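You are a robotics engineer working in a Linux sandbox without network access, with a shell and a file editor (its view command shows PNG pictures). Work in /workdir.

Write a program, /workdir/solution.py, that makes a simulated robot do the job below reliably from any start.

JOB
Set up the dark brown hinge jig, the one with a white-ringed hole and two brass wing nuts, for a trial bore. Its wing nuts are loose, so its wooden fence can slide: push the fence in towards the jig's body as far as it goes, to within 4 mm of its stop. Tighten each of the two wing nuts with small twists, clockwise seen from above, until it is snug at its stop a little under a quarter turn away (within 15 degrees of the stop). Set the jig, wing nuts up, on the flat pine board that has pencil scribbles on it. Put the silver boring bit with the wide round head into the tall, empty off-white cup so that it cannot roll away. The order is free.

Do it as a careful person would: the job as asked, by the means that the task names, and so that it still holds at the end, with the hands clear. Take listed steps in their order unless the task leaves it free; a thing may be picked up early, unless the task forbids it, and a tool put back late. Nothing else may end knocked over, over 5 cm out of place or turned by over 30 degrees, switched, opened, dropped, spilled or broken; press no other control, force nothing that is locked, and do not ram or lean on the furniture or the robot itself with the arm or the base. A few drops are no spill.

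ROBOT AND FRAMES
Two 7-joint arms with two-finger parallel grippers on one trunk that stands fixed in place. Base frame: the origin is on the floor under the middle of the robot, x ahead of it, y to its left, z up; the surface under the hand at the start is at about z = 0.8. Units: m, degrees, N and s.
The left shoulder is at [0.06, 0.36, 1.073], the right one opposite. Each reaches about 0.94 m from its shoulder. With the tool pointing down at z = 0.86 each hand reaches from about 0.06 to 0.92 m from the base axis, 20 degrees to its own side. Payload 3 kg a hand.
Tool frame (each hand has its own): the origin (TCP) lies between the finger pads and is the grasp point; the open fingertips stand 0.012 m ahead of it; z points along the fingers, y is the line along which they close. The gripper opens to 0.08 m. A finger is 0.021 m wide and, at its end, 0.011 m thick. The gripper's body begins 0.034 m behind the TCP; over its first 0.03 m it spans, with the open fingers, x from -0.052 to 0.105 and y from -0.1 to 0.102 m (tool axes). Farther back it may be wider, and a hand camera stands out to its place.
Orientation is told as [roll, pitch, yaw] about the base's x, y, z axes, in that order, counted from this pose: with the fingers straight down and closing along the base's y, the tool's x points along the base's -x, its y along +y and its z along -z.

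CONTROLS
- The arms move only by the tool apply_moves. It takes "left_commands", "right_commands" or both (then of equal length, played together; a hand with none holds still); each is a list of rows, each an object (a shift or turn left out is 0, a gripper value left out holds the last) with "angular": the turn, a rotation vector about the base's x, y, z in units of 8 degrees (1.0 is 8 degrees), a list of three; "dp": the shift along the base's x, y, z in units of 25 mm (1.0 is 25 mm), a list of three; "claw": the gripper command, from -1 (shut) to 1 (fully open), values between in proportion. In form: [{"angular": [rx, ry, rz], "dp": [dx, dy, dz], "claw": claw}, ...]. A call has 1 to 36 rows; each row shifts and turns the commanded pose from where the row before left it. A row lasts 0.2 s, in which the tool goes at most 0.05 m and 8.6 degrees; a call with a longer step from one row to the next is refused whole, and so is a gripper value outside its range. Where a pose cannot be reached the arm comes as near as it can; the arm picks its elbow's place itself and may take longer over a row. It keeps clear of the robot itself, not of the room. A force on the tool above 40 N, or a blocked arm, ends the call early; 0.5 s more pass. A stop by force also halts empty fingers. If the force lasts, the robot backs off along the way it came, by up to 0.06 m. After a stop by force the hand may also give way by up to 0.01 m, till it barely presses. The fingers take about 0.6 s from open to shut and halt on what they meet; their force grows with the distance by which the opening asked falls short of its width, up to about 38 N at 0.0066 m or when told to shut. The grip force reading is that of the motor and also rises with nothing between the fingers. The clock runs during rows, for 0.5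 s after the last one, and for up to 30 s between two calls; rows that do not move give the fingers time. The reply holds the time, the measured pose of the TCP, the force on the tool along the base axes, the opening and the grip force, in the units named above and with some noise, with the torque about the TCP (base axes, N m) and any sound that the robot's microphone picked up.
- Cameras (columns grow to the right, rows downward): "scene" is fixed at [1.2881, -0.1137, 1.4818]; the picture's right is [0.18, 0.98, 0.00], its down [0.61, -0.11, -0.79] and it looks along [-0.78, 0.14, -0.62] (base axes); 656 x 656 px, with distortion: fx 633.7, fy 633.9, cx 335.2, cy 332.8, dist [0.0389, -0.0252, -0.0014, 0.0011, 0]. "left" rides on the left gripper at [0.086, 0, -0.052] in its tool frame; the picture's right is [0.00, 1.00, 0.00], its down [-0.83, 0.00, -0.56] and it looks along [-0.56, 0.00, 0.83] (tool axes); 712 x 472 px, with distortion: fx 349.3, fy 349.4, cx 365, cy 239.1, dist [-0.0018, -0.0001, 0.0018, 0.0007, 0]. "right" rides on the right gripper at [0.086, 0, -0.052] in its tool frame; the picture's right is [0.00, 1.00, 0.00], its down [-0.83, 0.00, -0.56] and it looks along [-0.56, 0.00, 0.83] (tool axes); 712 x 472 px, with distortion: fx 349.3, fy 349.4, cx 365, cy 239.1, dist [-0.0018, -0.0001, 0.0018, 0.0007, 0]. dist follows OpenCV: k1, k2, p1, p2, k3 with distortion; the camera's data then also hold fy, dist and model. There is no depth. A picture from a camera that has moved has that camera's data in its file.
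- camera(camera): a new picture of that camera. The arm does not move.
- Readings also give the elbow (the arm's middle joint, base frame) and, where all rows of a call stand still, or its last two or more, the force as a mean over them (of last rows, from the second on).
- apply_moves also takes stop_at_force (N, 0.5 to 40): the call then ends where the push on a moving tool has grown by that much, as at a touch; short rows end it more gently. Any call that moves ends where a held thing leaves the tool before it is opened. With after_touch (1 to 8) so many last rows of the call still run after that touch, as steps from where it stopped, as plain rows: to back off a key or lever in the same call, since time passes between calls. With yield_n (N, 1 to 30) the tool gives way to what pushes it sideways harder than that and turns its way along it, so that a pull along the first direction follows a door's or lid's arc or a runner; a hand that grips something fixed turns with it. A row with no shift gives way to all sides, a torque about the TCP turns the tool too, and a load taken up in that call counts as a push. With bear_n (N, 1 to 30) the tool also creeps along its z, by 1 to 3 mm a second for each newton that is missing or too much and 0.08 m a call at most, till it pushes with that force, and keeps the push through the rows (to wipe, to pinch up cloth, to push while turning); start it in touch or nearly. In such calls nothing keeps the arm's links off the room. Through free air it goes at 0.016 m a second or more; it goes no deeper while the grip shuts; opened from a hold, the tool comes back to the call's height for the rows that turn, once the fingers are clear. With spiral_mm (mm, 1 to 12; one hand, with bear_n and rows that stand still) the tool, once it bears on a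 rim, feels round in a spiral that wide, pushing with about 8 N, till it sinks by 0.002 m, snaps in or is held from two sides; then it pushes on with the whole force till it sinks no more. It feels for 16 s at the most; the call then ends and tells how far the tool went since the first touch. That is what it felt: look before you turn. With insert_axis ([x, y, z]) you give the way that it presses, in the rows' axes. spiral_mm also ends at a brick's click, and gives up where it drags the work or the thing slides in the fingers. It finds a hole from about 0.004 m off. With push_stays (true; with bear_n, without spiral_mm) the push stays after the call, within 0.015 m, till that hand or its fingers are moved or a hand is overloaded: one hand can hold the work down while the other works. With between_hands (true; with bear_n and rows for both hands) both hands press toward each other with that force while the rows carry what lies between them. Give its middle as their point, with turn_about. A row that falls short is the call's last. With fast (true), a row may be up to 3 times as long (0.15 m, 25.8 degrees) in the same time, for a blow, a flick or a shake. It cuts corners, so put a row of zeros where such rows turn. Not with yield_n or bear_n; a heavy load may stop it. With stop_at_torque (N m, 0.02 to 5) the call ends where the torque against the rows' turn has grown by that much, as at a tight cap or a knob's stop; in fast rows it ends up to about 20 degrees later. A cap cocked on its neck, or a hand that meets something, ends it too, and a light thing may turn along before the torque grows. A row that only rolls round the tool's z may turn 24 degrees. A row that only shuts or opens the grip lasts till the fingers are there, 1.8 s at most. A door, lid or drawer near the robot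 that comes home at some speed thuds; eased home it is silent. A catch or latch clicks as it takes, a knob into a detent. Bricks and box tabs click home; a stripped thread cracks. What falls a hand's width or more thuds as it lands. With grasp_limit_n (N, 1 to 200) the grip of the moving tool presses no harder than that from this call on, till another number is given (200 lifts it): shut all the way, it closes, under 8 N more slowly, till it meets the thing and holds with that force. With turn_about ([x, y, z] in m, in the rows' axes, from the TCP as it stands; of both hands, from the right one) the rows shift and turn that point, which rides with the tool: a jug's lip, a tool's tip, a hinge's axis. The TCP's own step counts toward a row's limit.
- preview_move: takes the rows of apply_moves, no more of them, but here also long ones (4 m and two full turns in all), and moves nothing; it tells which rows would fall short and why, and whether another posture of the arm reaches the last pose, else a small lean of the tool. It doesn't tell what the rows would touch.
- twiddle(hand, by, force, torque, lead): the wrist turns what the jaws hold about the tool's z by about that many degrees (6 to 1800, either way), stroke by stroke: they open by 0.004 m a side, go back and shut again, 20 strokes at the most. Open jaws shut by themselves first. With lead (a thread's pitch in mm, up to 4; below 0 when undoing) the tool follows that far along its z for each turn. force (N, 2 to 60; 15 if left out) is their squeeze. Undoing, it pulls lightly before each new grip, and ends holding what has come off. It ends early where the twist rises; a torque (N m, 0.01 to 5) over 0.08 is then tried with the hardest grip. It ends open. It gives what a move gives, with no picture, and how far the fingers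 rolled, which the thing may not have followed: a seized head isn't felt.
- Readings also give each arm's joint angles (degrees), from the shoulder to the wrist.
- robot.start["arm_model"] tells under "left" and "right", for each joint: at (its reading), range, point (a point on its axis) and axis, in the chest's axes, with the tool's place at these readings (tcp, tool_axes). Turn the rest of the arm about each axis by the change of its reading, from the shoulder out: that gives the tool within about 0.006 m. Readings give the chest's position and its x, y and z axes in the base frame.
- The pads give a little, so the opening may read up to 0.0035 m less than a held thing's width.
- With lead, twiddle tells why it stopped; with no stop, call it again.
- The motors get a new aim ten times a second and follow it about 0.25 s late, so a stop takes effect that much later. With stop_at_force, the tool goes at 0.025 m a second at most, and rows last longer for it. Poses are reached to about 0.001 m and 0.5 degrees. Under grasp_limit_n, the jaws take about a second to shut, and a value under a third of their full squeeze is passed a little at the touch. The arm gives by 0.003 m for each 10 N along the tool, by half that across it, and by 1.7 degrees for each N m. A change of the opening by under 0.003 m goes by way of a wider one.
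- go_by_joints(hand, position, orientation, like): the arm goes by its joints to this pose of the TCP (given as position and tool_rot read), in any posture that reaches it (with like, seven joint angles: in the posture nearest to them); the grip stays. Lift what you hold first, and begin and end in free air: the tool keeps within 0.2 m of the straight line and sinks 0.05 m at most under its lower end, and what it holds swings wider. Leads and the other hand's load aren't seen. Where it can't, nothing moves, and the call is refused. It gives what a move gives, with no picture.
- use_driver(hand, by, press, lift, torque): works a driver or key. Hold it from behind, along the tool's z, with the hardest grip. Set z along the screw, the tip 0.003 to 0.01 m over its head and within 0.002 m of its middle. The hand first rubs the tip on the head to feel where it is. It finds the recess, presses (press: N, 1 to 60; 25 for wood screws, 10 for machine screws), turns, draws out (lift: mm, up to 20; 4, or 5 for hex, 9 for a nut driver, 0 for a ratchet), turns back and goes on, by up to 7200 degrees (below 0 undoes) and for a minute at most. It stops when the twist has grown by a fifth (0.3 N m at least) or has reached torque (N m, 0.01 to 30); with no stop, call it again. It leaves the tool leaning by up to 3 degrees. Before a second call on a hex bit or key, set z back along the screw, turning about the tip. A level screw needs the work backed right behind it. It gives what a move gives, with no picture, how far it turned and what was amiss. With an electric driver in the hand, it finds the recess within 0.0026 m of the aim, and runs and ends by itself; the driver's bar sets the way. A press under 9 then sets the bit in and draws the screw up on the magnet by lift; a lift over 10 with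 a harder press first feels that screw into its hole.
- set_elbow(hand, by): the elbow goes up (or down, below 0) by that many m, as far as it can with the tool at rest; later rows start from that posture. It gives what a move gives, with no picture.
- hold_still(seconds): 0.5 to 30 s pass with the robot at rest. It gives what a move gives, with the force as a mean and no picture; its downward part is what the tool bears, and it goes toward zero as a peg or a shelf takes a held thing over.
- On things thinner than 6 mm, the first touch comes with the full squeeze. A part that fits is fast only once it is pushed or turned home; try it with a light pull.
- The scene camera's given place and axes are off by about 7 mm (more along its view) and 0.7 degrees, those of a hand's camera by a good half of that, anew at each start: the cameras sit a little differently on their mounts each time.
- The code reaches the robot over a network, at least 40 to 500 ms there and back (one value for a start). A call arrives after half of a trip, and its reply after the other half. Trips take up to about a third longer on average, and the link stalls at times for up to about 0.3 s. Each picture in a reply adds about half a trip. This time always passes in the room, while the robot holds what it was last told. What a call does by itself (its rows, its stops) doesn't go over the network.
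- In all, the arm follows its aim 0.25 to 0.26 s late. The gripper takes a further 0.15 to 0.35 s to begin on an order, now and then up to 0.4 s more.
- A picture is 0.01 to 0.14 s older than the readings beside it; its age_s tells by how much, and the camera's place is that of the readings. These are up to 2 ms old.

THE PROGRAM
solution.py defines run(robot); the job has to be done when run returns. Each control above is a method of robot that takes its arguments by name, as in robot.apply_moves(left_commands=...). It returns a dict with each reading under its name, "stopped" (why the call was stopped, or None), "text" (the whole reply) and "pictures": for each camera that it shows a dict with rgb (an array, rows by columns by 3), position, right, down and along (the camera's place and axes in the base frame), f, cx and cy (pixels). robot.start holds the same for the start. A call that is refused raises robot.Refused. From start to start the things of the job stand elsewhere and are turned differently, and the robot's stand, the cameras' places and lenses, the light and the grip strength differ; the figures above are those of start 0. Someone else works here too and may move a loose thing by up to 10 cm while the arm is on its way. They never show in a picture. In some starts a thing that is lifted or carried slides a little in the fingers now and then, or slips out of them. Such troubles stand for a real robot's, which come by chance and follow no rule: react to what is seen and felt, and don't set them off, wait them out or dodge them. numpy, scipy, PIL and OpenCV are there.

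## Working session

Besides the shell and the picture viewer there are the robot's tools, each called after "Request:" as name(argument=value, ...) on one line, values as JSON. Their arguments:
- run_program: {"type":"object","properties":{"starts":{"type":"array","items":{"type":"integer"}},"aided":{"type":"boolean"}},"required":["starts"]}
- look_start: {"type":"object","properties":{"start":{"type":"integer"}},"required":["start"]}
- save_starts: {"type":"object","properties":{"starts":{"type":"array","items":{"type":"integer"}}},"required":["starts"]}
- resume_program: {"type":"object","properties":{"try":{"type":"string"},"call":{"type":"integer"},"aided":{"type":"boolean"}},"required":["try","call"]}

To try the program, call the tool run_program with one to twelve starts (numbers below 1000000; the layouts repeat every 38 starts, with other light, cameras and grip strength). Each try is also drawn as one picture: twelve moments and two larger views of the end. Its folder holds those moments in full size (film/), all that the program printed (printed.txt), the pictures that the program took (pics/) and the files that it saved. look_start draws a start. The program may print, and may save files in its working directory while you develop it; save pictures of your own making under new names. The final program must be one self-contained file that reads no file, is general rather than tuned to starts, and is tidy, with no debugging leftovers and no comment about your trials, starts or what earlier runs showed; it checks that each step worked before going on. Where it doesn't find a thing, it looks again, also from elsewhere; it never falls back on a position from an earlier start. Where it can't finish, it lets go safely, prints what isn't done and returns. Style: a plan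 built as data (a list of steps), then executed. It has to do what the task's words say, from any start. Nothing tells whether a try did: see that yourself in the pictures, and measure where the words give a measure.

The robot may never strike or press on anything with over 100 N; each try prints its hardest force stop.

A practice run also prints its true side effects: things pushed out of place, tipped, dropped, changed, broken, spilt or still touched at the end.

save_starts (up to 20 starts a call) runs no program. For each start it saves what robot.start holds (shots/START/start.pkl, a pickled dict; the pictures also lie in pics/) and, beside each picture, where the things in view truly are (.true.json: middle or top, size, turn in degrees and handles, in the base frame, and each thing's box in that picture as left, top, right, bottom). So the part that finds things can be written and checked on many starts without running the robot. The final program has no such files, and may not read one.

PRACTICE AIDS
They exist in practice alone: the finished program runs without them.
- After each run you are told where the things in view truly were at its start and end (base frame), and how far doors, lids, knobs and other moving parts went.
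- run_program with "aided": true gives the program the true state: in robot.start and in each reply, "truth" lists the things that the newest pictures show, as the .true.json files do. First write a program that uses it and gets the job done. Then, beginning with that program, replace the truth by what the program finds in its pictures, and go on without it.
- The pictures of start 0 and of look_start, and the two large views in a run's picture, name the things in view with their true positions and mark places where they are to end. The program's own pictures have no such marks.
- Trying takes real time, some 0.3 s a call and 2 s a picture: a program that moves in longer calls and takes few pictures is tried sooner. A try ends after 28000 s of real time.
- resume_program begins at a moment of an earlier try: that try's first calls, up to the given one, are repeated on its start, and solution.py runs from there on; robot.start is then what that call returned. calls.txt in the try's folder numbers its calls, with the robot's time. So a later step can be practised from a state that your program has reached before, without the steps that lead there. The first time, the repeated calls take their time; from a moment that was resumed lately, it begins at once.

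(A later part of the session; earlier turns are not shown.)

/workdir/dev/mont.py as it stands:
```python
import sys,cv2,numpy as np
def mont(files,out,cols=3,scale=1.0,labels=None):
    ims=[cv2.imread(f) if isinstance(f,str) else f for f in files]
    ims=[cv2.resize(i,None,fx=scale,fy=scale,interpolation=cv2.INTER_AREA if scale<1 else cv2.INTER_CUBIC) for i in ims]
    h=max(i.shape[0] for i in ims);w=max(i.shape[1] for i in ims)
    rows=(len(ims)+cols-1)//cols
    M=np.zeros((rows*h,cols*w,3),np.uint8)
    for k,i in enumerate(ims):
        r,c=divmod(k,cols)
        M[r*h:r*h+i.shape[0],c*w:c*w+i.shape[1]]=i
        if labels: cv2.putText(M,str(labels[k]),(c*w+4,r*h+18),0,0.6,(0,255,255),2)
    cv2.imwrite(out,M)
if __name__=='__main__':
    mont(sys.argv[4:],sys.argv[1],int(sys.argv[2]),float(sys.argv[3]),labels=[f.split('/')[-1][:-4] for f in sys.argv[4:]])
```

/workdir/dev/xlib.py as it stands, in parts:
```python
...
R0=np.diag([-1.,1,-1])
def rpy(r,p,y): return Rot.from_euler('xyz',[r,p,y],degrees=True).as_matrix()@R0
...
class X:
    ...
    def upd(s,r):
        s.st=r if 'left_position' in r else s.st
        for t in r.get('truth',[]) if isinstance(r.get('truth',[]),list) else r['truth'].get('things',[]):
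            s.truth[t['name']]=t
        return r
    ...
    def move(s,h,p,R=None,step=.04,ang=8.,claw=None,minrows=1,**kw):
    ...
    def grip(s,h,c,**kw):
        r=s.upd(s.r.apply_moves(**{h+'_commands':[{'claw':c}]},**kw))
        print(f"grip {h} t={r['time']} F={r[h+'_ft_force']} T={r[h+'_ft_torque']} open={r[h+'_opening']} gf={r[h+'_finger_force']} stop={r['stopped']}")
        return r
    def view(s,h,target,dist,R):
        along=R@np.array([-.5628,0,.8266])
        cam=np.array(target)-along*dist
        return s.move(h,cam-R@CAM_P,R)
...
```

Request:
run_program(starts=[1], aided=true)

```text
start 1: the program ran to its end; ended at 27 s after 14 calls; force stops 0; side effects: none; picture: runs/003_start1/film.png
truly, at the start (base frame, m): jig fence middle [0.784, 0.172, 0.813], slid to 0.02 (shut 0.0, open 0.02); jig right wing cam middle [0.708, 0.174, 0.833], turned to 80.0 degrees (shut 0.0, open 80.0); jig left wing cam middle [0.772, 0.097, 0.833], turned to 80.0 degrees (shut 0.0, open 80.0); hinge boring jig middle [0.725, 0.123, 0.812], turned 129.0 degrees; pencil-marked pine board middle [0.49, 0.054, 0.809], turned 112.0 degrees; hinge cup bit middle [0.258, -0.237, 0.818], turned -9.0 degrees; mixing cup middle [0.391, 0.337, 0.845], turned 44.0 degrees; left long clamp screw handle middle [0.651, -0.118, 0.852], turned to 0.0 degrees (shut -3888.0, open 216.0); left long clamp clutch tab middle [0.689, -0.083, 0.853], turned to -0.0 degrees (shut 0.0, open 9.0); left long clamp sliding jaw middle [0.704, -0.066, 0.853], slid to 0.8765 (shut 0.068, open 1.0); left long clamp swivel pad middle [0.758, -0.124, 0.852], slid to 0.0 (shut -0.027, open 0.002); steel nail middle [0.565, 0.31, 0.846], slid to 0.0 (shut -0.012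, open 0.02); copper nail middle [0.565, 0.44, 0.846], slid to 0.0 (shut -0.012, open 0.02); pine block with nails middle [0.565, 0.37, 0.819], turned -90.0 degrees; corner block middle [0.834, -0.134, 0.838], turned -90.0 degrees; sander switch middle [0.705, 0.409, 0.857], slid to 0.0 (shut 0.0, open 0.016)
truly, at the end (base frame, m): jig fence middle [0.784, 0.172, 0.813], slid to 0.02 (shut 0.0, open 0.02); jig right wing cam middle [0.708, 0.174, 0.833], turned to 80.0 degrees (shut 0.0, open 80.0); jig left wing cam middle [0.772, 0.097, 0.833], turned to 80.0 degrees (shut 0.0, open 80.0); hinge boring jig middle [0.725, 0.123, 0.812], turned 129.0 degrees; pencil-marked pine board middle [0.49, 0.054, 0.809], turned 112.0 degrees; hinge cup bit middle [0.258, -0.237, 0.818], turned -9.0 degrees; mixing cup middle [0.391, 0.337, 0.845], turned 44.0 degrees; steel nail middle [0.565, 0.31, 0.846], slid to 0.0 (shut -0.012, open 0.02); pine block with nails middle [0.565, 0.37, 0.819], turned -90.0 degrees; copper nail middle [0.565, 0.44, 0.846], slid to 0.0 (shut -0.012, open 0.02); cordless palm sander middle [0.74, 0.416, 0.855], turned -90.0 degrees; sander pad middle [0.74, 0.4, 0.808], turned to 0.0 degrees (shut 0.0, open 360.0); battery pack middle [0.74, 0.483, 0.866], turned -90.0 degrees; left long clamp screw handle middle [0.651, -0.118, 0.852], turned to 0.0 degrees (shut -3888.0, open 216.0)
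truly, parts that move: jig fence slides from 0 (shut) to 20 (open) mm: 20 at the start, 20 to 20 on the way, 20 at the end; jig right wing cam turns from 0 (shut) to 80 (open) degrees: 80 at the start, 80 to 80 on the way, 80 at the end; jig left wing cam turns from 0 (shut) to 80 (open) degrees: 80 at the start, 80 to 80 on the way, 80 at the end; left long clamp screw handle turns from -3888 (shut) to 216 (open) degrees: 0 at the start, 0 to 0 on the way, 0 at the end; left long clamp clutch tab turns from 0 (shut) to 9 (open) degrees: -0 at the start, -0 to -0 on the way, -0 at the end; left long clamp sliding jaw slides from 68 (shut) to 1000 (open) mm: 876.5 at the start, 876.5 to 876.5 on the way, 876.5 at the end; left long clamp swivel pad slides from -27 (shut) to 2 (open) mm: 0 at the start, 0 to 0 on the way, 0 at the end; steel nail slides from -12 (shut) to 20 (open) mm: 0 at the start, 0 to 0 on the way, 0 at the end
0.786, 0.173, 0.82]], 'moves': 'slides', 'axis': [0.77, 0.63, 0.0], 'now': 0.02, 'shut_open': [0.0, 0.02]}, {'name': 'jig right wing cam', 'centre': [0.708, 0.174, 0.833], 'handles': [[0.708, 0.174, 0.837]], 'moves': 'turns', 'axis': [0.0, 0.0, 1.0], 'pivot': [0.708, 0.174, 0.824], 'now': 80.0, 'shut_open': [0.0, 80.0]}, {'name': 'jig left wing cam', 'centre': [0.772, 0.097, 0.833], 'handles': [[0.772, 0.097, 0.837]], 'moves': 'turns', 'axis': [0.0, 0.0, 1.0], 'pivot': [0.772, 0.097, 0.824], 'now': 80.0, 'shut_open': [0.0, 80.0]}, {'name': 'hinge boring jig', 'centre': [0.725, 0.123, 0.812], 'size': [0.14, 0.078, 0.024], 'yaw': 129.0, 'tilt': 0, 'foot_top_z': [0.8, 0.824]}, {'name': 'pencil-marked pine board', 'centre': [0.49, 0.054, 0.809], 'size': [0.28, 0.089, 0.019], 'yaw': 112.0, 'tilt': 0, 'foot_top_z': [0.8, 0.819]}, {'name': 'hinge cup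 bit', 'centre': [0.258, -0.237, 0.818], 'size': [0.088, 0.035, 0.037], 'yaw': -9.0, 'tilt': 0, 'foot_top_z': [0.8, 0.837]}, {'name': 'mixing cup', 'centre': [0.391, 0.337, 0.845], 'size': [0.08, 0.078, 0.09], 'yaw': 44.0, 'tilt': 0, 'foot_top_z': [0.8, 0.89]}, {'name': 'steel nail', 'centre': [0.565, 0.31, 0.846], 'moves': 'slides', 'axis': [0.0, 0.0, -1.0], 'now': 0.0, 'shut_open': [-0.012, 0.02]}, {'name': 'pine block with nails', 'centre': [0.565, 0.37, 0.819], 'size': [0.26, 0.089, 0.038], 'yaw': -90.0, 'tilt': 0, 'foot_top_z': [0.8, 0.838]}, {'name': 'copper nail', 'centre': [0.565, 0.44, 0.846], 'moves': 'slides', 'axis': [0.0, 0.0, -1.0], 'now': 0.0, 'shut_open': [-0.012, 0.02]}, {'name': 'cordless palm sander', 'centre': [0.74, 0.416, 0.855], 'size': [0.203, 0.116, 0.078], 'yaw': -90.0, 'tilt': 0, 'foot_top_z': [0.816, 0.894]}, {'name': 'sander pad', 'centre': [0.74, 0.4, 0.808], 'moves': 'turns', 'axis': [0.0, 0.0, 1.0], 'pivot': [0.74, 0.4, 0.808], 'now': 0.0, 'shut_open': [0.0, 360.0]}, {'name': 'battery pack', 'centre': [0.74, 0.483, 0.866], 'size': [0.078, 0.052, 0.04], 'yaw': -90.0, 'tilt': 0, 'foot_top_z': [0.846, 0.886]}, {'name': 'left long clamp screw handle', 'centre': [0.651, -0.118, 0.852], 'handles': [[0.632, -0.117, 0.852]], 'moves': 'turns', 'axis': [1.0, -0.06, 0.0], 'pivot': [0.642, -0.117, 0.852], 'now': 0.0, 'shut_open': [-3888.0, 216.0]}, {'name': 'right long clamp screw handle', 'centre': [0.656, -0.427, 0.852], 'handles': [[0.636, -0.426, 0.852]], 'moves': 'turns', 'axis': [1.0, -0.07, 0.0], 'pivot': [0.646, -0.427, 0.852], 'now': -0.0, 'shut_open': [-3024.0, 1080.0]}], 'pictures': {}}
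```

```bash
cd /workdir; ls runs/003_start1 runs/003_start1/pics | head -80; cat runs/003_start1/calls.txt | cut -c1-200; cut -c1-330 runs/003_start1/printed.txt | head -70
```

```text
runs/003_start1:
a0.pkl
a1.pkl
a2.pkl
a3.pkl
a4.pkl
a5.pkl
a6.pkl
a7.pkl
a8.pkl
a9.pkl
calls.txt
film
film.png
pics
printed.txt
solution.py

runs/003_start1/pics:
000_left.json
000_left.png
000_right.json
000_right.png
000_scene.json
000_scene.png
009_left.json
009_left.png
1 2.3 s apply_moves
2 4.3 s apply_moves
3 7.2 s apply_moves
4 9.8 s apply_moves
5 12.0 s apply_moves
6 14.4 s apply_moves
7 14.4 s camera
8 15.5 s hold_still
9 17.7 s apply_moves
10 19.1 s apply_moves
11 20.4 s apply_moves
12 23.2 s apply_moves
13 26.9 s apply_moves
14 26.9 s preview_move
<class 'list'>
move left t=2.3 err=[-0.8  0.3  0.4] rot=[0.1, 0.2, 0.0] F=[-0.5, -0.1, 0.5] T=[-0.02, -0.03, -0.02] open=0.0801 gf=0.1 stop=None pics=[] real=2.2
time: 2.3
left_position: [0.6892, 0.1396, 0.9674]
left_tool_rot: [0.1, 0.2, 0.0]
left_ft_force: [-0.5, -0.1, 0.5]
left_ft_torque: [-0.02, -0.03, -0.02]
left_opening: 0.0801
left_finger_force: 0.1
left_joint angles: [9.7, 26.8, 11.1, 97.3, -6.0, 56.7, 22.9]
left_elbow: [0.2703, 0.3069, 1.3156]
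right_position: [0.6332, -0.1044, 1.1385]
right_tool_rot: [0.0, 0.0, 0.0]
right_ft_force: [0.1, 0.6, 0.7]
right_ft_torque: [0.02, -0.03, -0.02]
right_opening: 0.08
right_finger_force: 0.1
right_joint angles: [19.0, 12.2, 5.6, 92.7, -1.2, 75.1, 24.8]
right_elbow: [0.1967, -0.305, 1.3618]
left joints allow a turn about the tool's z of: [250.0, -100.0]
chest position: [-0.0005, 0.0, 1.0731]
chest axes: [[1.0, -0.0001, 0.0002], [0.0001, 1.0, -0.0001], [-0.0002, 0.0001, 1.0]]
dict_keys(['stopped', 'text', 'time', 'left_position', 'left_tool_rot', 'left_ft_force', 'left_ft_torque', 'left_opening', 'left_finger_force', 'left_joint angles', 'left_elbow', 'right_position', 'right_tool_rot', 'right_ft_force', 'right_ft_torque', 'right_opening', 'right_finger_force', 'right_joint angles', 'right_elbow', "l
move left t=4.3 err=[ 0.7 -0.6  0.1] rot=[-0.2, -0.1, -50.3] F=[0.4, -0.8, 0.1] T=[0.04, 0.02, 0.04] open=0.0801 gf=0.2 stop=None pics=[] real=1.8
move left t=7.2 err=[-1.1 -0.   0.1] rot=[0.3, -0.1, 40.8] F=[0.4, -0.4, 0.4] T=[0.03, -0.02, -0.03] open=0.0801 gf=0.0 stop=None pics=[] real=2.6
move left t=9.8 err=[-7.4  4.7  0.3] rot=[4.0, 19.3, -26.7] F=[0.2, -0.1, 0.3] T=[0.0, 0.0, 0.01] open=0.0801 gf=0.0 stop=None pics=[] real=3.7
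move left t=12.0 err=[-0.1  0.1 -0.3] rot=[-0.2, -19.9, -49.9] F=[0.4, 0.9, 0.6] T=[-0.04, 0.0, 0.01] open=0.0801 gf=0.1 stop=None pics=[] real=2.0
move left t=14.4 err=[-0.5 -0.7  0.6] rot=[0.0, -20.1, 20.2] F=[-0.1, -0.3, -0.5] T=[-0.03, 0.01, -0.01] open=0.0801 gf=0.1 stop=None pics=[] real=2.2
1.9602830410003662 dict_keys(['stopped', 'text', 'taken', 'truth', 'pictures']) taken
0.9083549976348877 dict_keys(['stopped', 'text', 'time', 'left_position', 'left_tool_rot', 'left_ft_force', 'left_mean force', 'left_ft_torque', 'left_opening', 'left_finger_force', 'left_joint angles', 'left_elbow', 'right_position', 'right_tool_rot', 'right_ft_force', 'right_mean force', 'right_ft_torque', 'right_opening', 'ri
left_position: [0.7065, 0.1249, 0.8927]
left_tool_rot: [-0.1, -20.1, 20.0]
left_ft_force: [0.4, -0.1, -0.1]
left_mean force: [0.01, 0.29, -0.13]
left_ft_torque: [0.02, -0.02, 0.02]
left_opening: 0.0801
left_finger_force: 0.0
left_joint angles: [43.9, 33.6, -24.1, 107.5, -2.1, 26.8, 46.9]
left_elbow: [0.2552, 0.2195, 1.2965]
right_position: [0.6334, -0.1046, 1.1379]
right_tool_rot: [0.0, 0.0, 0.0]
right_ft_force: [0.6, -0.3, -0.7]
right_mean force: [0.15, -0.1, -0.04]
right_ft_torque: [0.0, 0.03, 0.01]
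right_opening: 0.08
right_finger_force: 0.1
right_joint angles: [19.0, 12.3, 5.6, 92.8, -1.2, 75.1, 24.8]
right_elbow: [0.1967, -0.305, 1.3618]
chest position: [-0.0003, -0.0001, 1.0731]
chest axes: [[1.0, 0.0, 0.0], [0.0, 1.0, 0.0], [0.0, 0.0, 1.0]]
move left t=17.7 err=[-1.   0.   0.3] rot=[-0.4, -0.1, -0.2] F=[-0.1, 0.0, -0.1] T=[-0.02, 0.02, 0.02] open=0.0801 gf=0.0 stop=None pics=[] real=1.9
move left t=19.1 err=[0.9 0.3 0.5] rot=[0.1, 0.0, -0.1] F=[0.7, 0.2, 0.7] T=[-0.01, 0.02, 0.02] open=0.0801 gf=0.0 stop=None pics=[] real=1.5
move left t=20.4 err=[-0.6 -0.1 -1.5] rot=[0.0, 30.3, -0.1] F=[0.0, 0.2, 0.5] T=[-0.03, -0.02, -0.01] open=0.0801 gf=0.2 stop=None pics=[] real=1.5
move right t=23.2 err=[-1.8  1.2 -0.9] rot=[-0.2, 20.1, 60.0] F=[-0.6, -0.5, 0.1] T=[-0.02, -0.02, 0.01] open=0.08 gf=0.1 stop=None pics=[] real=3.3
move right t=26.9 err=[ 2.4  0.4 12.8] rot=[0.9, 4.8, 75.4] F=[-0.5, -0.3, 0.2] T=[-0.01, -0.01, 0.01] open=0.08 gf=0.2 stop=None pics=[] real=3.2
{'stopped': None, 'text': 'left hand would fall short: row 1 (row 1: the arm is stretched; short by 0.179 m and 0.0 degrees; no clear posture reaches the last pose from here)', 'left hand would fall short': 'row 1 (row 1: the arm is stretched; short by 0.179 m and 0.0 degrees; no clear posture reaches the last pose from here)', 
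```

```bash
cd /workdir; cat >> dev/xlib.py <<'E'
    def snap(s,h,name):
        r=s.upd(s.r.camera(camera=h)); p=dict(r['pictures'][h]); p['truth']=r.get('truth'); p['st']={k:v for k,v in s.st.items() if k not in('pictures','truth')}
        pickle.dump(p,open(name+'.pkl','wb')); return p
E
cat > dev/x1.py <<'E'
def run(robot):
    x=X(robot)
    J=np.array(x.truth['hinge boring jig']['centre']); B=np.array(x.truth['hinge cup bit']['centre']); C=np.array(x.truth['mixing cup']['centre']); D=np.array(x.truth['pencil-marked pine board']['centre'])
    J=(J*2+np.array(x.truth['jig fence']['centre']))/3
    r=x.view('left',J,.25,rpy(0,0,0)); x.snap('left','a0')
    r=x.view('left',J,.17,rpy(0,0,-50)); x.snap('left','a1')
    r=x.view('left',J,.17,rpy(0,-20,-50)); x.snap('left','a2')
    r=x.view('left',J,.17,rpy(0,-20,20)); x.snap('left','a3')
    r=x.view('left',J,.17,rpy(0,0,40)); x.snap('left','a4')
    r=x.view('left',J,.17,rpy(0,20,0)); x.snap('left','a5')
    r=x.move('left',[.5,.3,1.05],rpy(0,0,0))
    r=x.view('left',C+[0,0,.02],.2,rpy(0,0,0)); x.snap('left','a6')
    r=x.view('left',C+[0,0,.02],.2,rpy(0,30,0)); x.snap('left','a7')
    r=x.view('right',B+[0,0,0],.17,rpy(0,20,60)); x.snap('right','a8')
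    r=x.view('right',B+[0,0,0],.14,rpy(0,0,80)); x.snap('right','a9')
    print(r['text'])
    x.move('right',[.4,-.3,1.0],rpy(0,0,0))
    r=x.view('left',D+[0,0,0],.3,rpy(0,25,0)); x.snap('left','a10')
    x.grip('left',-1); x.snap('left','a11'); x.snap('scene','a12')
E
cat dev/xlib.py dev/x1.py > solution.py
```

```text
(no output)
```

Request:
run_program(starts=[1], aided=true)

```text
start 1: the program ran to its end; ended at 34 s after 27 calls; force stops 0; side effects: none; picture: runs/004_start1/film.png
truly, at the start (base frame, m): jig fence middle [0.784, 0.172, 0.813], slid to 0.02 (shut 0.0, open 0.02); jig right wing cam middle [0.708, 0.174, 0.833], turned to 80.0 degrees (shut 0.0, open 80.0); jig left wing cam middle [0.772, 0.097, 0.833], turned to 80.0 degrees (shut 0.0, open 80.0); hinge boring jig middle [0.725, 0.123, 0.812], turned 129.0 degrees; pencil-marked pine board middle [0.49, 0.054, 0.809], turned 112.0 degrees; hinge cup bit middle [0.258, -0.237, 0.818], turned -9.0 degrees; mixing cup middle [0.391, 0.337, 0.845], turned 44.0 degrees; left long clamp screw handle middle [0.651, -0.118, 0.852], turned to 0.0 degrees (shut -3888.0, open 216.0); left long clamp clutch tab middle [0.689, -0.083, 0.853], turned to -0.0 degrees (shut 0.0, open 9.0); left long clamp sliding jaw middle [0.704, -0.066, 0.853], slid to 0.8765 (shut 0.068, open 1.0); left long clamp swivel pad middle [0.758, -0.124, 0.852], slid to 0.0 (shut -0.027, open 0.002); steel nail middle [0.565, 0.31, 0.846], slid to 0.0 (shut -0.012, open 0.02); copper nail middle [0.565, 0.44, 0.846], slid to 0.0 (shut -0.012, open 0.02); pine block with nails middle [0.565, 0.37, 0.819], turned -90.0 degrees; corner block middle [0.834, -0.134, 0.838], turned -90.0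 degrees; sander switch middle [0.705, 0.409, 0.857], slid to 0.0 (shut 0.0, open 0.016)
truly, at the end (base frame, m): jig fence middle [0.784, 0.172, 0.813], slid to 0.02 (shut 0.0, open 0.02); jig right wing cam middle [0.708, 0.174, 0.833], turned to 80.0 degrees (shut 0.0, open 80.0); jig left wing cam middle [0.772, 0.097, 0.833], turned to 80.0 degrees (shut 0.0, open 80.0); hinge boring jig middle [0.725, 0.123, 0.812], turned 129.0 degrees; pencil-marked pine board middle [0.49, 0.054, 0.809], turned 112.0 degrees; hinge cup bit middle [0.258, -0.237, 0.818], turned -9.0 degrees; mixing cup middle [0.391, 0.337, 0.845], turned 44.0 degrees; left long clamp screw handle middle [0.651, -0.118, 0.852], turned to 0.0 degrees (shut -3888.0, open 216.0); left long clamp clutch tab middle [0.689, -0.083, 0.853], turned to -0.0 degrees (shut 0.0, open 9.0); left long clamp sliding jaw middle [0.704, -0.066, 0.853], slid to 0.8765 (shut 0.068, open 1.0); steel nail middle [0.565, 0.31, 0.846], slid to 0.0 (shut -0.012, open 0.02); right long clamp screw handle middle [0.656, -0.427, 0.852], turned to -0.0 degrees (shut -3024.0, open 1080.0); left long clamp swivel pad middle [0.758, -0.124, 0.852], slid to 0.0 (shut -0.027, open 0.002); pine block with nails middle [0.565, 0.37, 0.819], turned -90.0 degrees; right long clamp sliding jaw middle [0.715, -0.492, 0.853], slid to 0.8714 (shut 0.068, open 1.0); corner block middle [0.834, -0.134, 0.838], turned -90.0 degrees
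truly, parts that move: jig fence slides from 0 (shut) to 20 (open) mm: 20 at the start, 20 to 20 on the way, 20 at the end; jig right wing cam turns from 0 (shut) to 80 (open) degrees: 80 at the start, 80 to 80 on the way, 80 at the end; jig left wing cam turns from 0 (shut) to 80 (open) degrees: 80 at the start, 80 to 80 on the way, 80 at the end; left long clamp screw handle turns from -3888 (shut) to 216 (open) degrees: 0 at the start, 0 to 0 on the way, 0 at the end; left long clamp clutch tab turns from 0 (shut) to 9 (open) degrees: -0 at the start, -0 to -0 on the way, -0 at the end; left long clamp sliding jaw slides from 68 (shut) to 1000 (open) mm: 876.5 at the start, 876.5 to 876.5 on the way, 876.5 at the end; left long clamp swivel pad slides from -27 (shut) to 2 (open) mm: 0 at the start, 0 to 0 on the way, 0 at the end; steel nail slides from -12 (shut) to 20 (open) mm: 0 at the start, 0 to 0 on the way, 0 at the end
pen=0.0801 gf=0.0 stop=None pics=[] real=1.2
move left t=8.2 err=[ 1.  -0.1 -0. ] rot=[-0.1, -20.4, 19.9] F=[-1.1, -0.6, -0.2] T=[-0.02, 0.06, 0.0] open=0.0801 gf=0.1 stop=None pics=[] real=2.3
move left t=9.8 err=[-1.1 -1.1 -0.2] rot=[0.3, 0.2, 40.0] F=[-0.2, -0.5, -0.5] T=[-0.02, 0.0, -0.02] open=0.0801 gf=0.0 stop=None pics=[] real=1.6
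move left t=11.9 err=[-2.6  0.9 -0.1] rot=[0.4, 18.9, 2.0] F=[-0.1, -0.1, -0.3] T=[0.04, -0.01, 0.02] open=0.0801 gf=0.1 stop=None pics=[] real=2.0
move left t=15.9 err=[-0.5 -0.7  0.4] rot=[-0.4, 0.2, 0.0] F=[-0.1, 0.1, -0.2] T=[0.02, 0.01, 0.0] open=0.0801 gf=0.1 stop=None pics=[] real=3.3
move left t=17.4 err=[ 0.3 -0.1  0.5] rot=[0.2, -0.2, 0.0] F=[0.4, 0.6, -0.4] T=[0.02, 0.02, 0.0] open=0.0801 gf=0.0 stop=None pics=[] real=1.5
move left t=19.7 err=[-1.3  0.5 -0.2] rot=[0.0, 30.1, 0.1] F=[-0.1, -0.1, -0.2] T=[0.02, -0.02, 0.0] open=0.0801 gf=0.0 stop=None pics=[] real=2.0
move right t=22.8 err=[-0.8  0.4 -0.8] rot=[0.1, 19.9, 60.3] F=[-0.4, -0.2, 0.2] T=[0.03, 0.01, 0.0] open=0.08 gf=0.0 stop=None pics=[] real=2.8
move right t=26.6 err=[3.2 3.3 5.6] rot=[0.6, 4.8, 75.2] F=[0.2, 0.5, -0.4] T=[0.01, 0.04, 0.02] open=0.08 gf=0.0 stop=None pics=[] real=3.4
time: 26.6
left_position: [0.4234, 0.3375, 0.9757]
left_tool_rot: [0.0, 30.1, 0.1]
left_ft_force: [1.0, -0.5, -0.1]
left_ft_torque: [0.05, 0.01, 0.04]
left_opening: 0.0801
left_finger_force: 0.0
left_joint angles: [7.4, -5.5, -4.6, 137.7, 1.1, 77.9, 2.5]
left_elbow: [0.1103, 0.3593, 1.3933]
right_position: [0.2625, -0.2266, 0.8873]
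right_tool_rot: [0.6, 4.8, 75.2]
right_ft_force: [0.2, 0.5, -0.4]
right_ft_torque: [0.01, 0.04, 0.02]
right_opening: 0.08
right_finger_force: 0.0
right_joint angles: [-20.9, -98.6, 86.3, 173.7, 82.4, 99.5, -90.5]
right_elbow: [-0.2023, -0.1724, 1.0283]
right hand out of reach, approached as far as the arm can: row 4 (row 4: joint 2, 4 at its end (1 is at the shoulder); short by 0.006 m and 7.0 degrees)
right joints allow a turn about the tool's z of: [210.0, -110.0]
chest position: [-0.0003, -0.0002, 1.0731]
chest axes: [[1.0, 0.0, 0.0], [0.0, 1.0, 0.0], [0.0, 0.0, 1.0]]
move right t=29.3 err=[ 1.6 -1.2  1. ] rot=[0.3, 0.1, -0.2] F=[-0.1, 0.0, -1.0] T=[-0.03, -0.02, 0.0] open=0.08 gf=0.1 stop=None pics=[] real=2.5
move left t=32.2 err=[-1.1  0.7 -0.5] rot=[0.0, 25.1, 0.2] F=[0.7, 0.0, -0.7] T=[0.0, 0.02, -0.02] open=0.0801 gf=0.1 stop=None pics=[] real=3.3
grip left t=33.7 F=[0.3, 0.6, 0.1] T=[-0.02, 0.0, 0.04] open=0.0004 gf=15.2 stop=None
```

```bash
cd /workdir; ls runs/004_start1/pics | grep png | tr '\n' ' '; python3 - <<'E'
import sys,pickle;sys.path.insert(0,'dev')
from mont import mont
L=lambda n:pickle.load(open(f'runs/004_start1/{n}.pkl','rb'))['rgb'][:,:,::-1].copy()
mont([L(f'a{i}') for i in range(6)],'dev/v.png',2,1.25,range(6))
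mont([L(f'a{i}') for i in range(6,12)],'dev/v2.png',2,1.1,range(6,12))
E
```

```text
000_left.png 000_right.png 000_scene.png 002_left.png 004_left.png 007_left.png 009_left.png 011_left.png 014_left.png 018_left.png 020_left.png 023_right.png 025_right.png 029_left.png 031_left.png 032_scene.png 
```

View /workdir/dev/v.png

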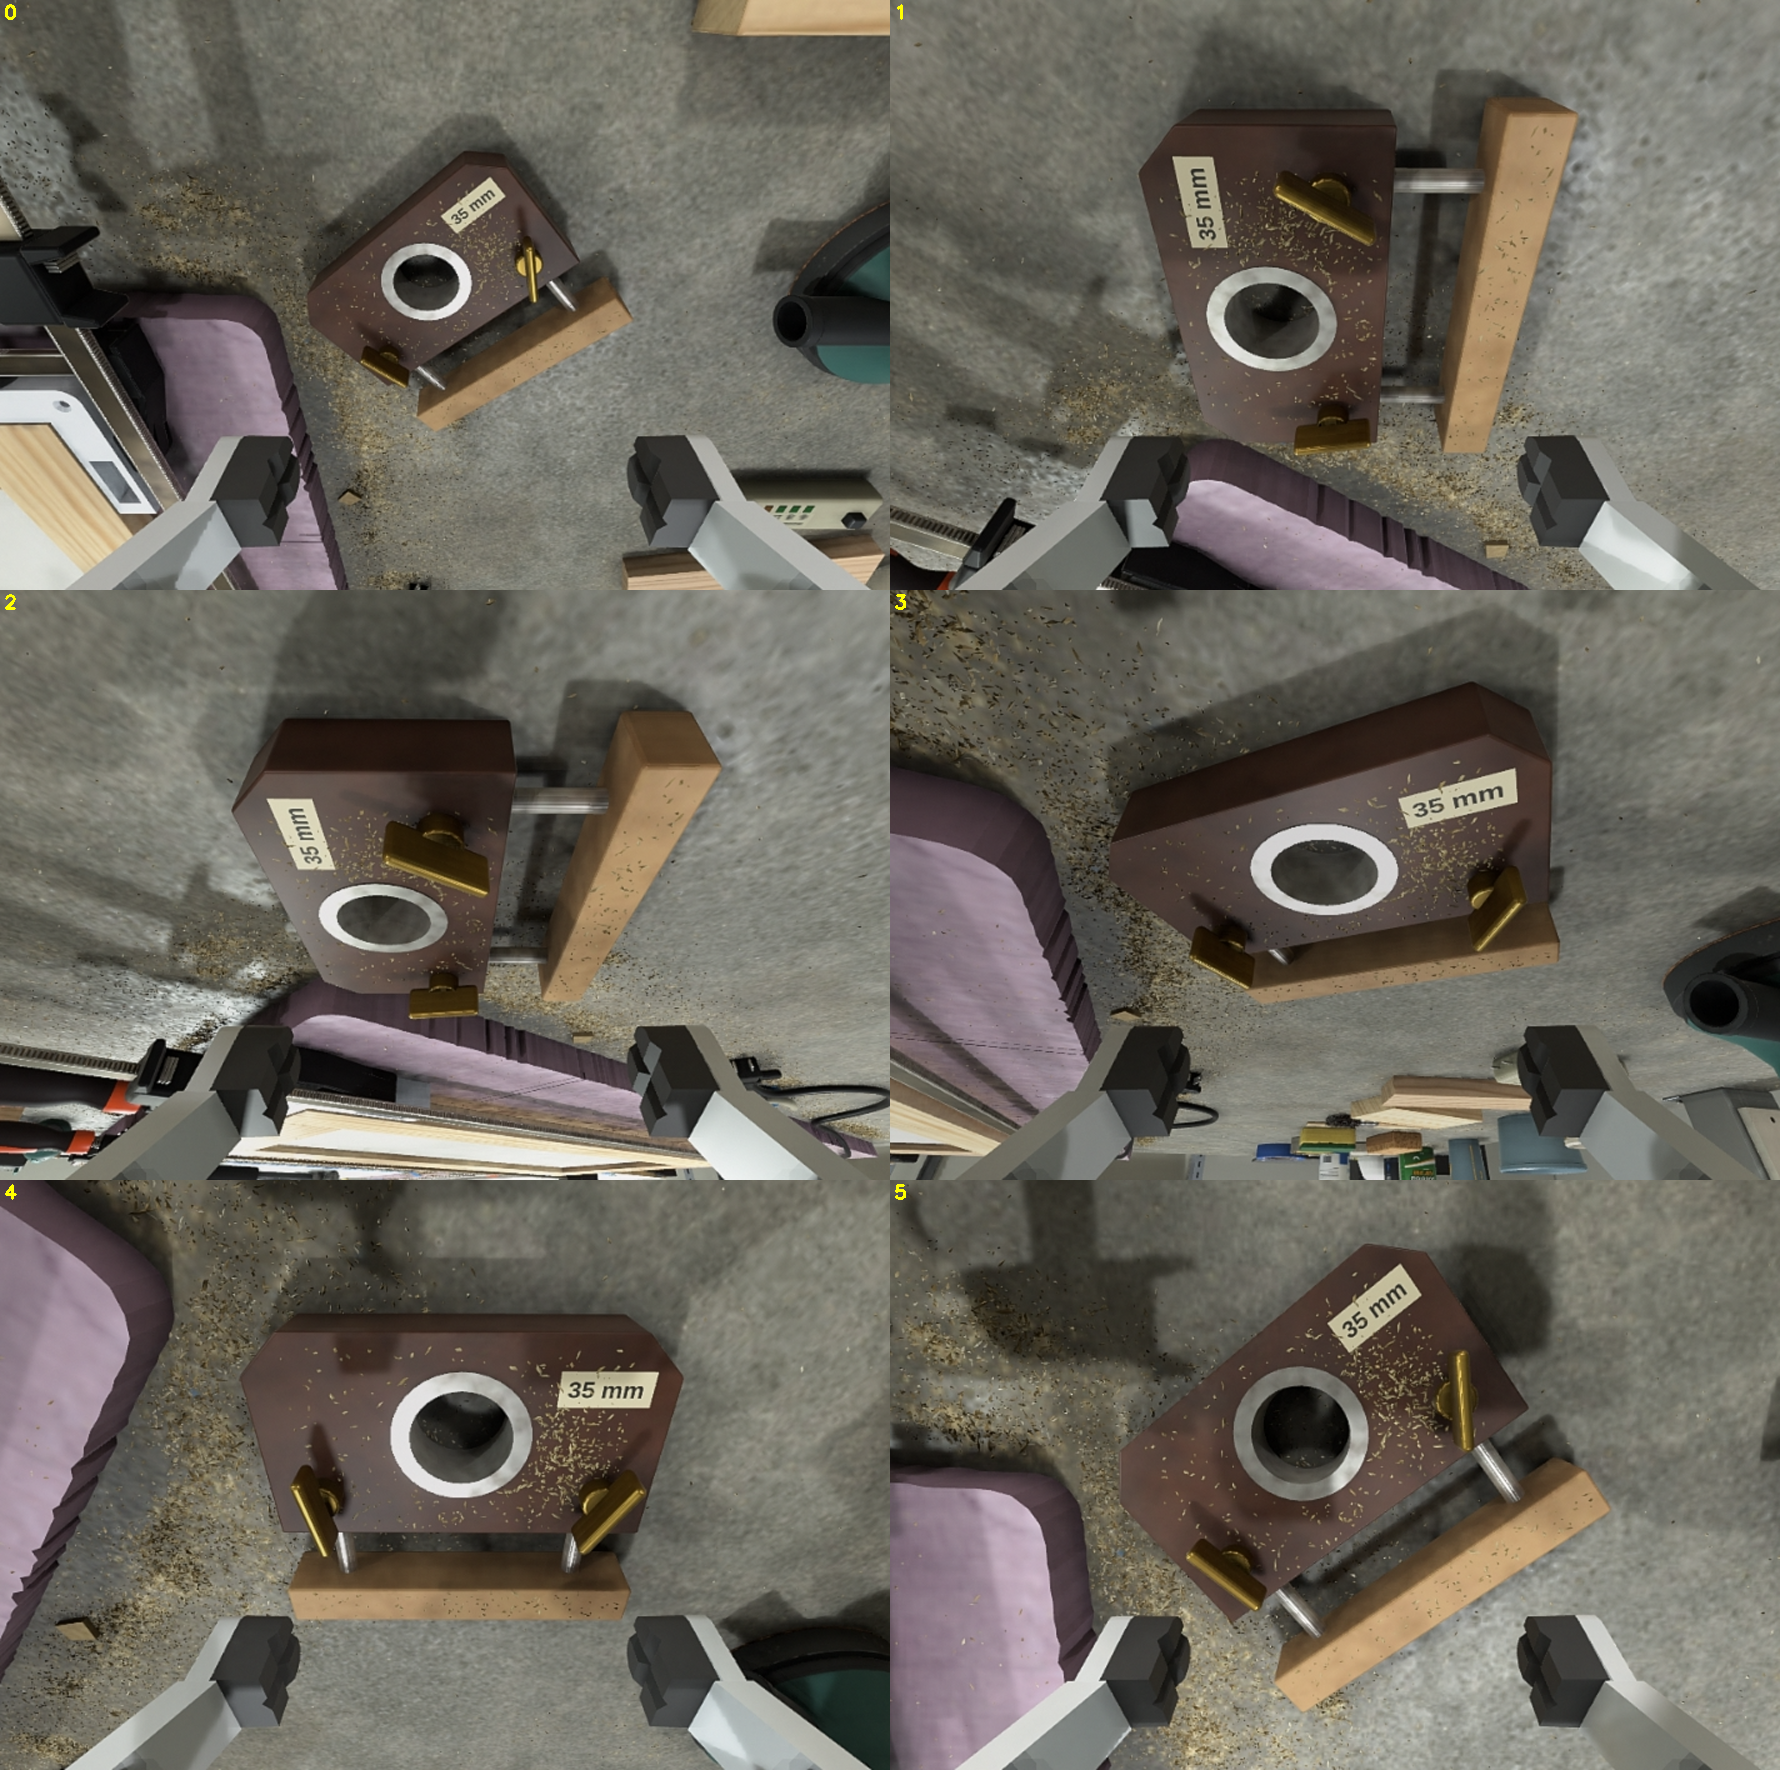

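View /workdir/dev/v2.png

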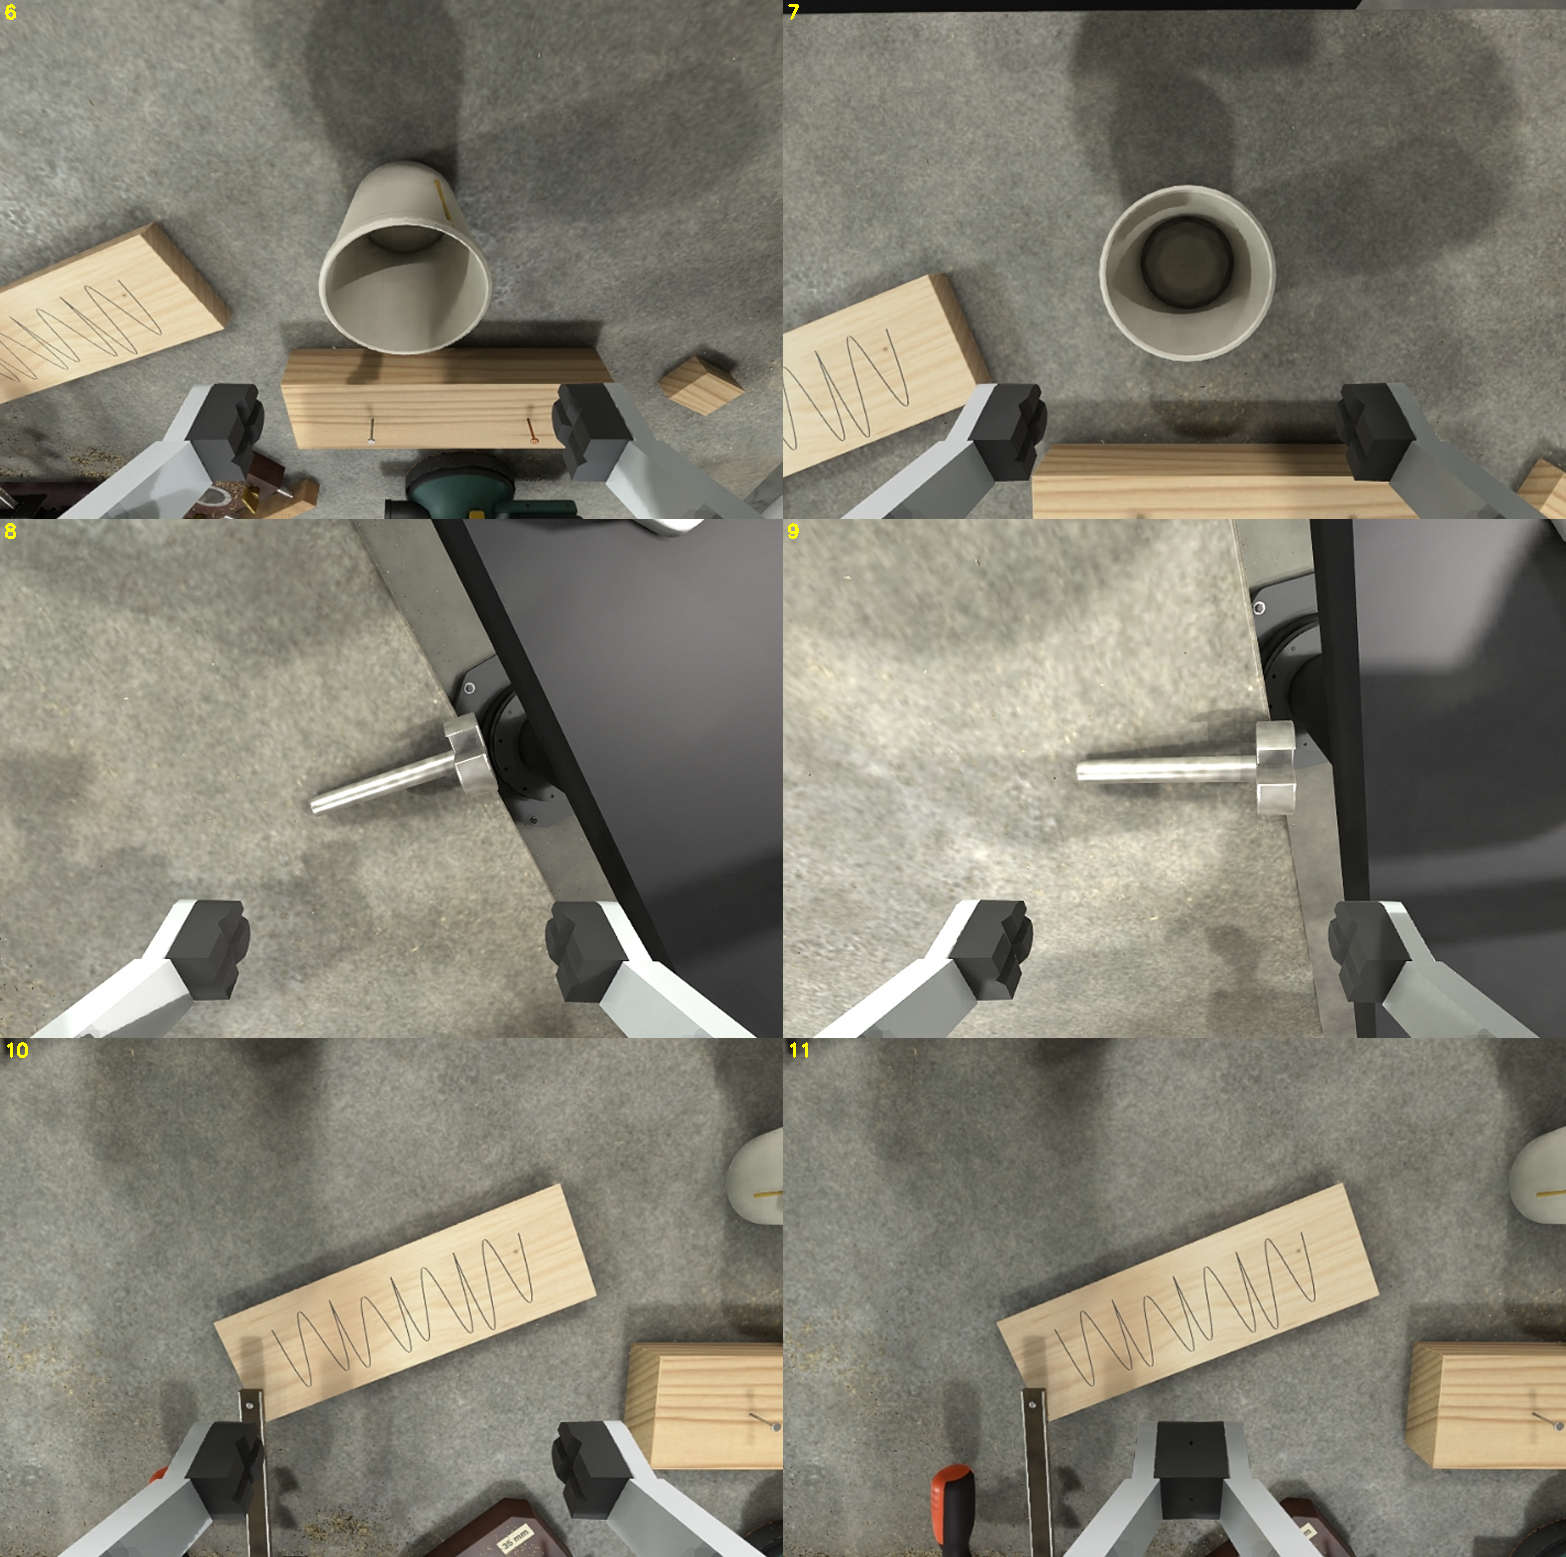

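```bash
cd /workdir; cat > dev/cam.py <<'E'
import numpy as np, cv2, pickle, json
from scipy.spatial.transform import Rotation as Rot
from scipy.optimize import least_squares
class Pic:
    def __init__(s,d,fix=np.zeros(6)):
        s.d=d; s.rgb=np.asarray(d['rgb'])
        s.K=np.array([[d['f'],0,d['cx']],[0,d.get('fy',d['f']),d['cy']],[0,0,1.]]); s.dist=np.array(d.get('dist',np.zeros(5)),float)
        s.R0=Rot.from_matrix(np.array([d['right'],d['down'],d['along']]).T).as_matrix(); s.p0=np.array(d['position'],float)
        s.set(fix)
    def set(s,fix):
        s.p=s.p0+s.R0@fix[:3]; s.R=s.R0@Rot.from_rotvec(fix[3:]).as_matrix(); return s
    def proj(s,P):
        c=(np.asarray(P,float)-s.p)@s.R; z=np.maximum(c[...,2],1e-4); x=c[...,0]/z;y=c[...,1]/z
        k1,k2,p1,p2,k3=s.dist; r2=np.minimum(x*x+y*y,2.5); g=1+r2*(k1+r2*(k2+r2*k3))
        u=x*g+2*p1*x*y+p2*(r2+2*x*x); v=y*g+p1*(r2+2*y*y)+2*p2*x*y
        return np.stack([u*s.K[0,0]+s.K[0,2],v*s.K[1,1]+s.K[1,2]],-1)
    def norm(s,uv):
        n=cv2.undistortPoints(np.asarray(uv,float).reshape(-1,1,2),s.K,s.dist).reshape(-1,2); return np.c_[n,np.ones(len(n))]
    def back(s,uv,z):
        d=s.norm(uv)@s.R.T; return s.p+d*((z-s.p[2])/d[:,2])[:,None]
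    def ortho(s,c,yaw,w,h,res,z):
        a=np.radians(yaw); ex=np.array([np.cos(a),np.sin(a),0]); ey=np.array([-np.sin(a),np.cos(a),0])
        xs=(np.arange(int(w/res))-(int(w/res)-1)/2)*res; ys=-(np.arange(int(h/res))-(int(h/res)-1)/2)*res
        P=np.array([c[0],c[1],z])+xs[None,:,None]*ex+ys[:,None,None]*ey
        uv=s.proj(P).astype(np.float32)
        return cv2.remap(s.rgb,uv[...,0],uv[...,1],cv2.INTER_CUBIC),P,uv
def load(f):
    if f.endswith('.pkl'): return Pic(pickle.load(open(f,'rb')))
    d=json.load(open(f[:-4]+'.json')); d['rgb']=cv2.imread(f)[:,:,::-1].copy(); return Pic(d)
E
cat > dev/cal1.py <<'E'
import sys,time;sys.path.insert(0,'dev')
from cam import *
import itertools
np.set_printoptions(precision=2,suppress=True)
def feats(p):
    c=p.back([[356,200]],.8)[0]; res=(p.p[2]-.8)/349*1.1
    im,P,uv=p.ortho(c,0,res*700,res*700,res,.8)
    m=((uv[...,0]>8)&(uv[...,0]<704)&(uv[...,1]>8)&(uv[...,1]<335)).astype(np.uint8)
    g=np.log(cv2.cvtColor(im,cv2.COLOR_RGB2GRAY).astype(np.float32)+8); g=g-cv2.GaussianBlur(g,(0,0),8); g=np.clip(128+g*500,0,255).astype(np.uint8)
    kp,de=cv2.SIFT_create(2500).detectAndCompute(g,m)
    xy=np.float32([k.pt for k in kp]); u=cv2.remap(uv,xy[:,:1],xy[:,1:],cv2.INTER_LINEAR)[:,0]
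    return u,de
def calib(ps,freez=False):
    F=[feats(p) for p in ps]; M=[]
    for i,j in itertools.combinations(range(len(ps)),2):
        A=ps[i].set(np.zeros(6)).back(F[i][0],.8);B=ps[j].set(np.zeros(6)).back(F[j][0],.8)
        mask=(np.linalg.norm(A[:,None,:2]-B[None,:,:2],axis=2)<.02).astype(np.uint8)
        ms=[m[0] for m in cv2.BFMatcher().knnMatch(F[i][1],F[j][1],2,mask=mask) if len(m)==2 and m[0].distance<.65*m[1].distance]
        if len(ms)>10: M.append((i,j,ps[i].norm(F[i][0][[m.queryIdx for m in ms]]),ps[j].norm(F[j][0][[m.trainIdx for m in ms]])))
    print([(i,j,len(a)) for i,j,a,b in M])
    def res(x):
        o=[]
        for p in ps: p.set(x[:6])
        z=.8+x[6]*freez
        for i,j,a,b in M:
            da=a@ps[i].R.T; db=b@ps[j].R.T
            o.append(((ps[i].p+da*((z-ps[i].p[2])/da[:,2])[:,None])-(ps[j].p+db*((z-ps[j].p[2])/db[:,2])[:,None]))[:,:2].ravel()*1000)
        return np.concatenate(o+[x/[.004,.004,.004,.007,.007,.007,.004]*.3])
    r=least_squares(res,np.zeros(7),loss='soft_l1',f_scale=.5,x_scale=.001)
    r=least_squares(res,r.x,loss='cauchy',f_scale=.3,x_scale=.001)
    print('fix mm',r.x[:3]*1000,'deg',np.degrees(r.x[3:6]),'z',r.x[6]*1000,'med',np.median(abs(r.fun)))
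    return r.x[:6]
if __name__=='__main__':
    L=lambda ks:[load(f'runs/004_start1/a{i}.pkl') for i in ks]
    t=time.time(); print(calib(L([0,1,2,3,4,5,6,7,10]))*1000); print(time.time()-t)
    calib(L([0,1,2,3,4,5,6,7,10]),True)
    calib(L([0,1,4])); calib(L([1,4]));calib(L([6,7,10])); calib(L([0,5,4])); calib(L([1,2,3]))
E
python3 dev/cal1.py
```

```text
[(0, 1, 41), (0, 2, 15), (0, 3, 29), (0, 4, 82), (0, 5, 71), (1, 2, 71), (1, 5, 73), (2, 3, 22), (2, 4, 14), (2, 5, 36), (3, 4, 94), (3, 5, 34), (4, 5, 141), (6, 7, 275), (6, 8, 105), (7, 8, 84)]
fix mm [-0.9  -0.61 -2.27] deg [ 0.51 -0.32  0.29] z 0.0 med 0.6185537153305387
[-0.9  -0.61 -2.27  8.96 -5.58  4.98]
16.32487964630127
[(0, 1, 41), (0, 2, 15), (0, 3, 29), (0, 4, 82), (0, 5, 71), (1, 2, 71), (1, 5, 73), (2, 3, 22), (2, 4, 14), (2, 5, 36), (3, 4, 94), (3, 5, 34), (4, 5, 141), (6, 7, 275), (6, 8, 105), (7, 8, 84)]
fix mm [-0.92  0.27 -2.86] deg [ 0.6  -0.31  0.27] z 0.8745696945810875 med 0.523912267119786
[(0, 1, 41), (0, 2, 82)]
fix mm [-1.91  0.25 -1.84] deg [ 0.62 -0.04 -0.08] z 0.0 med 0.4628517433707828
[]
fix mm [0. 0. 0.] deg [0. 0. 0.] z 0.0 med 0.0
[(0, 1, 275), (0, 2, 105), (1, 2, 84)]
fix mm [-185.61    0.43   -2.38] deg [ 0.64 -0.4   0.21] z 0.0 med 0.155405937555253
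[(0, 1, 71), (0, 2, 82), (1, 2, 134)]
fix mm [32.51  2.33 29.26] deg [ 3.6  -7.23 20.12] z 0.0 med 2.822809110000324
[(0, 1, 71), (1, 2, 22)]
fix mm [  5.59 -11.68 199.27] deg [  0.33  11.4  -15.66] z 0.0 med 0.518514410377896
```

```bash
cd /workdir; python3 - <<'E'
import sys;sys.path.insert(0,'dev')
from cam import *
from mont import mont
fix=np.r_[np.array([-0.92,0.27,-2.86])/1000,np.radians([.6,-.31,.27])]
ims=[]
for k,z in [(5,.8245),(4,.8245),(5,.8425),(4,.8425)]:
    p=load(f'runs/004_start1/a{k}.pkl').set(fix)
    im,P,uv=p.ortho([.725,.123],129.3,.17,.2,.0002,z)
    im=im[250:,:,::-1].copy()
    for v in range(-80,81,10):
        x=int(424.5+v*5); cv2.line(im,(x,0),(x,12),(0,255,255),1); cv2.putText(im,str(v),(x-10,26),0,.4,(0,255,255),1)
        for w in range(-90,51,10): cv2.circle(im,(x,int(499.5-250-w*5)),1,(0,255,0),-1)
    for w in range(-90,51,10): cv2.putText(im,str(w),(0,int(499.5-250-w*5)+4),0,.4,(0,255,255),1)
    ims.append(im)
mont(ims,'dev/v.png',2,1)
E
```

```text
(no output)
```

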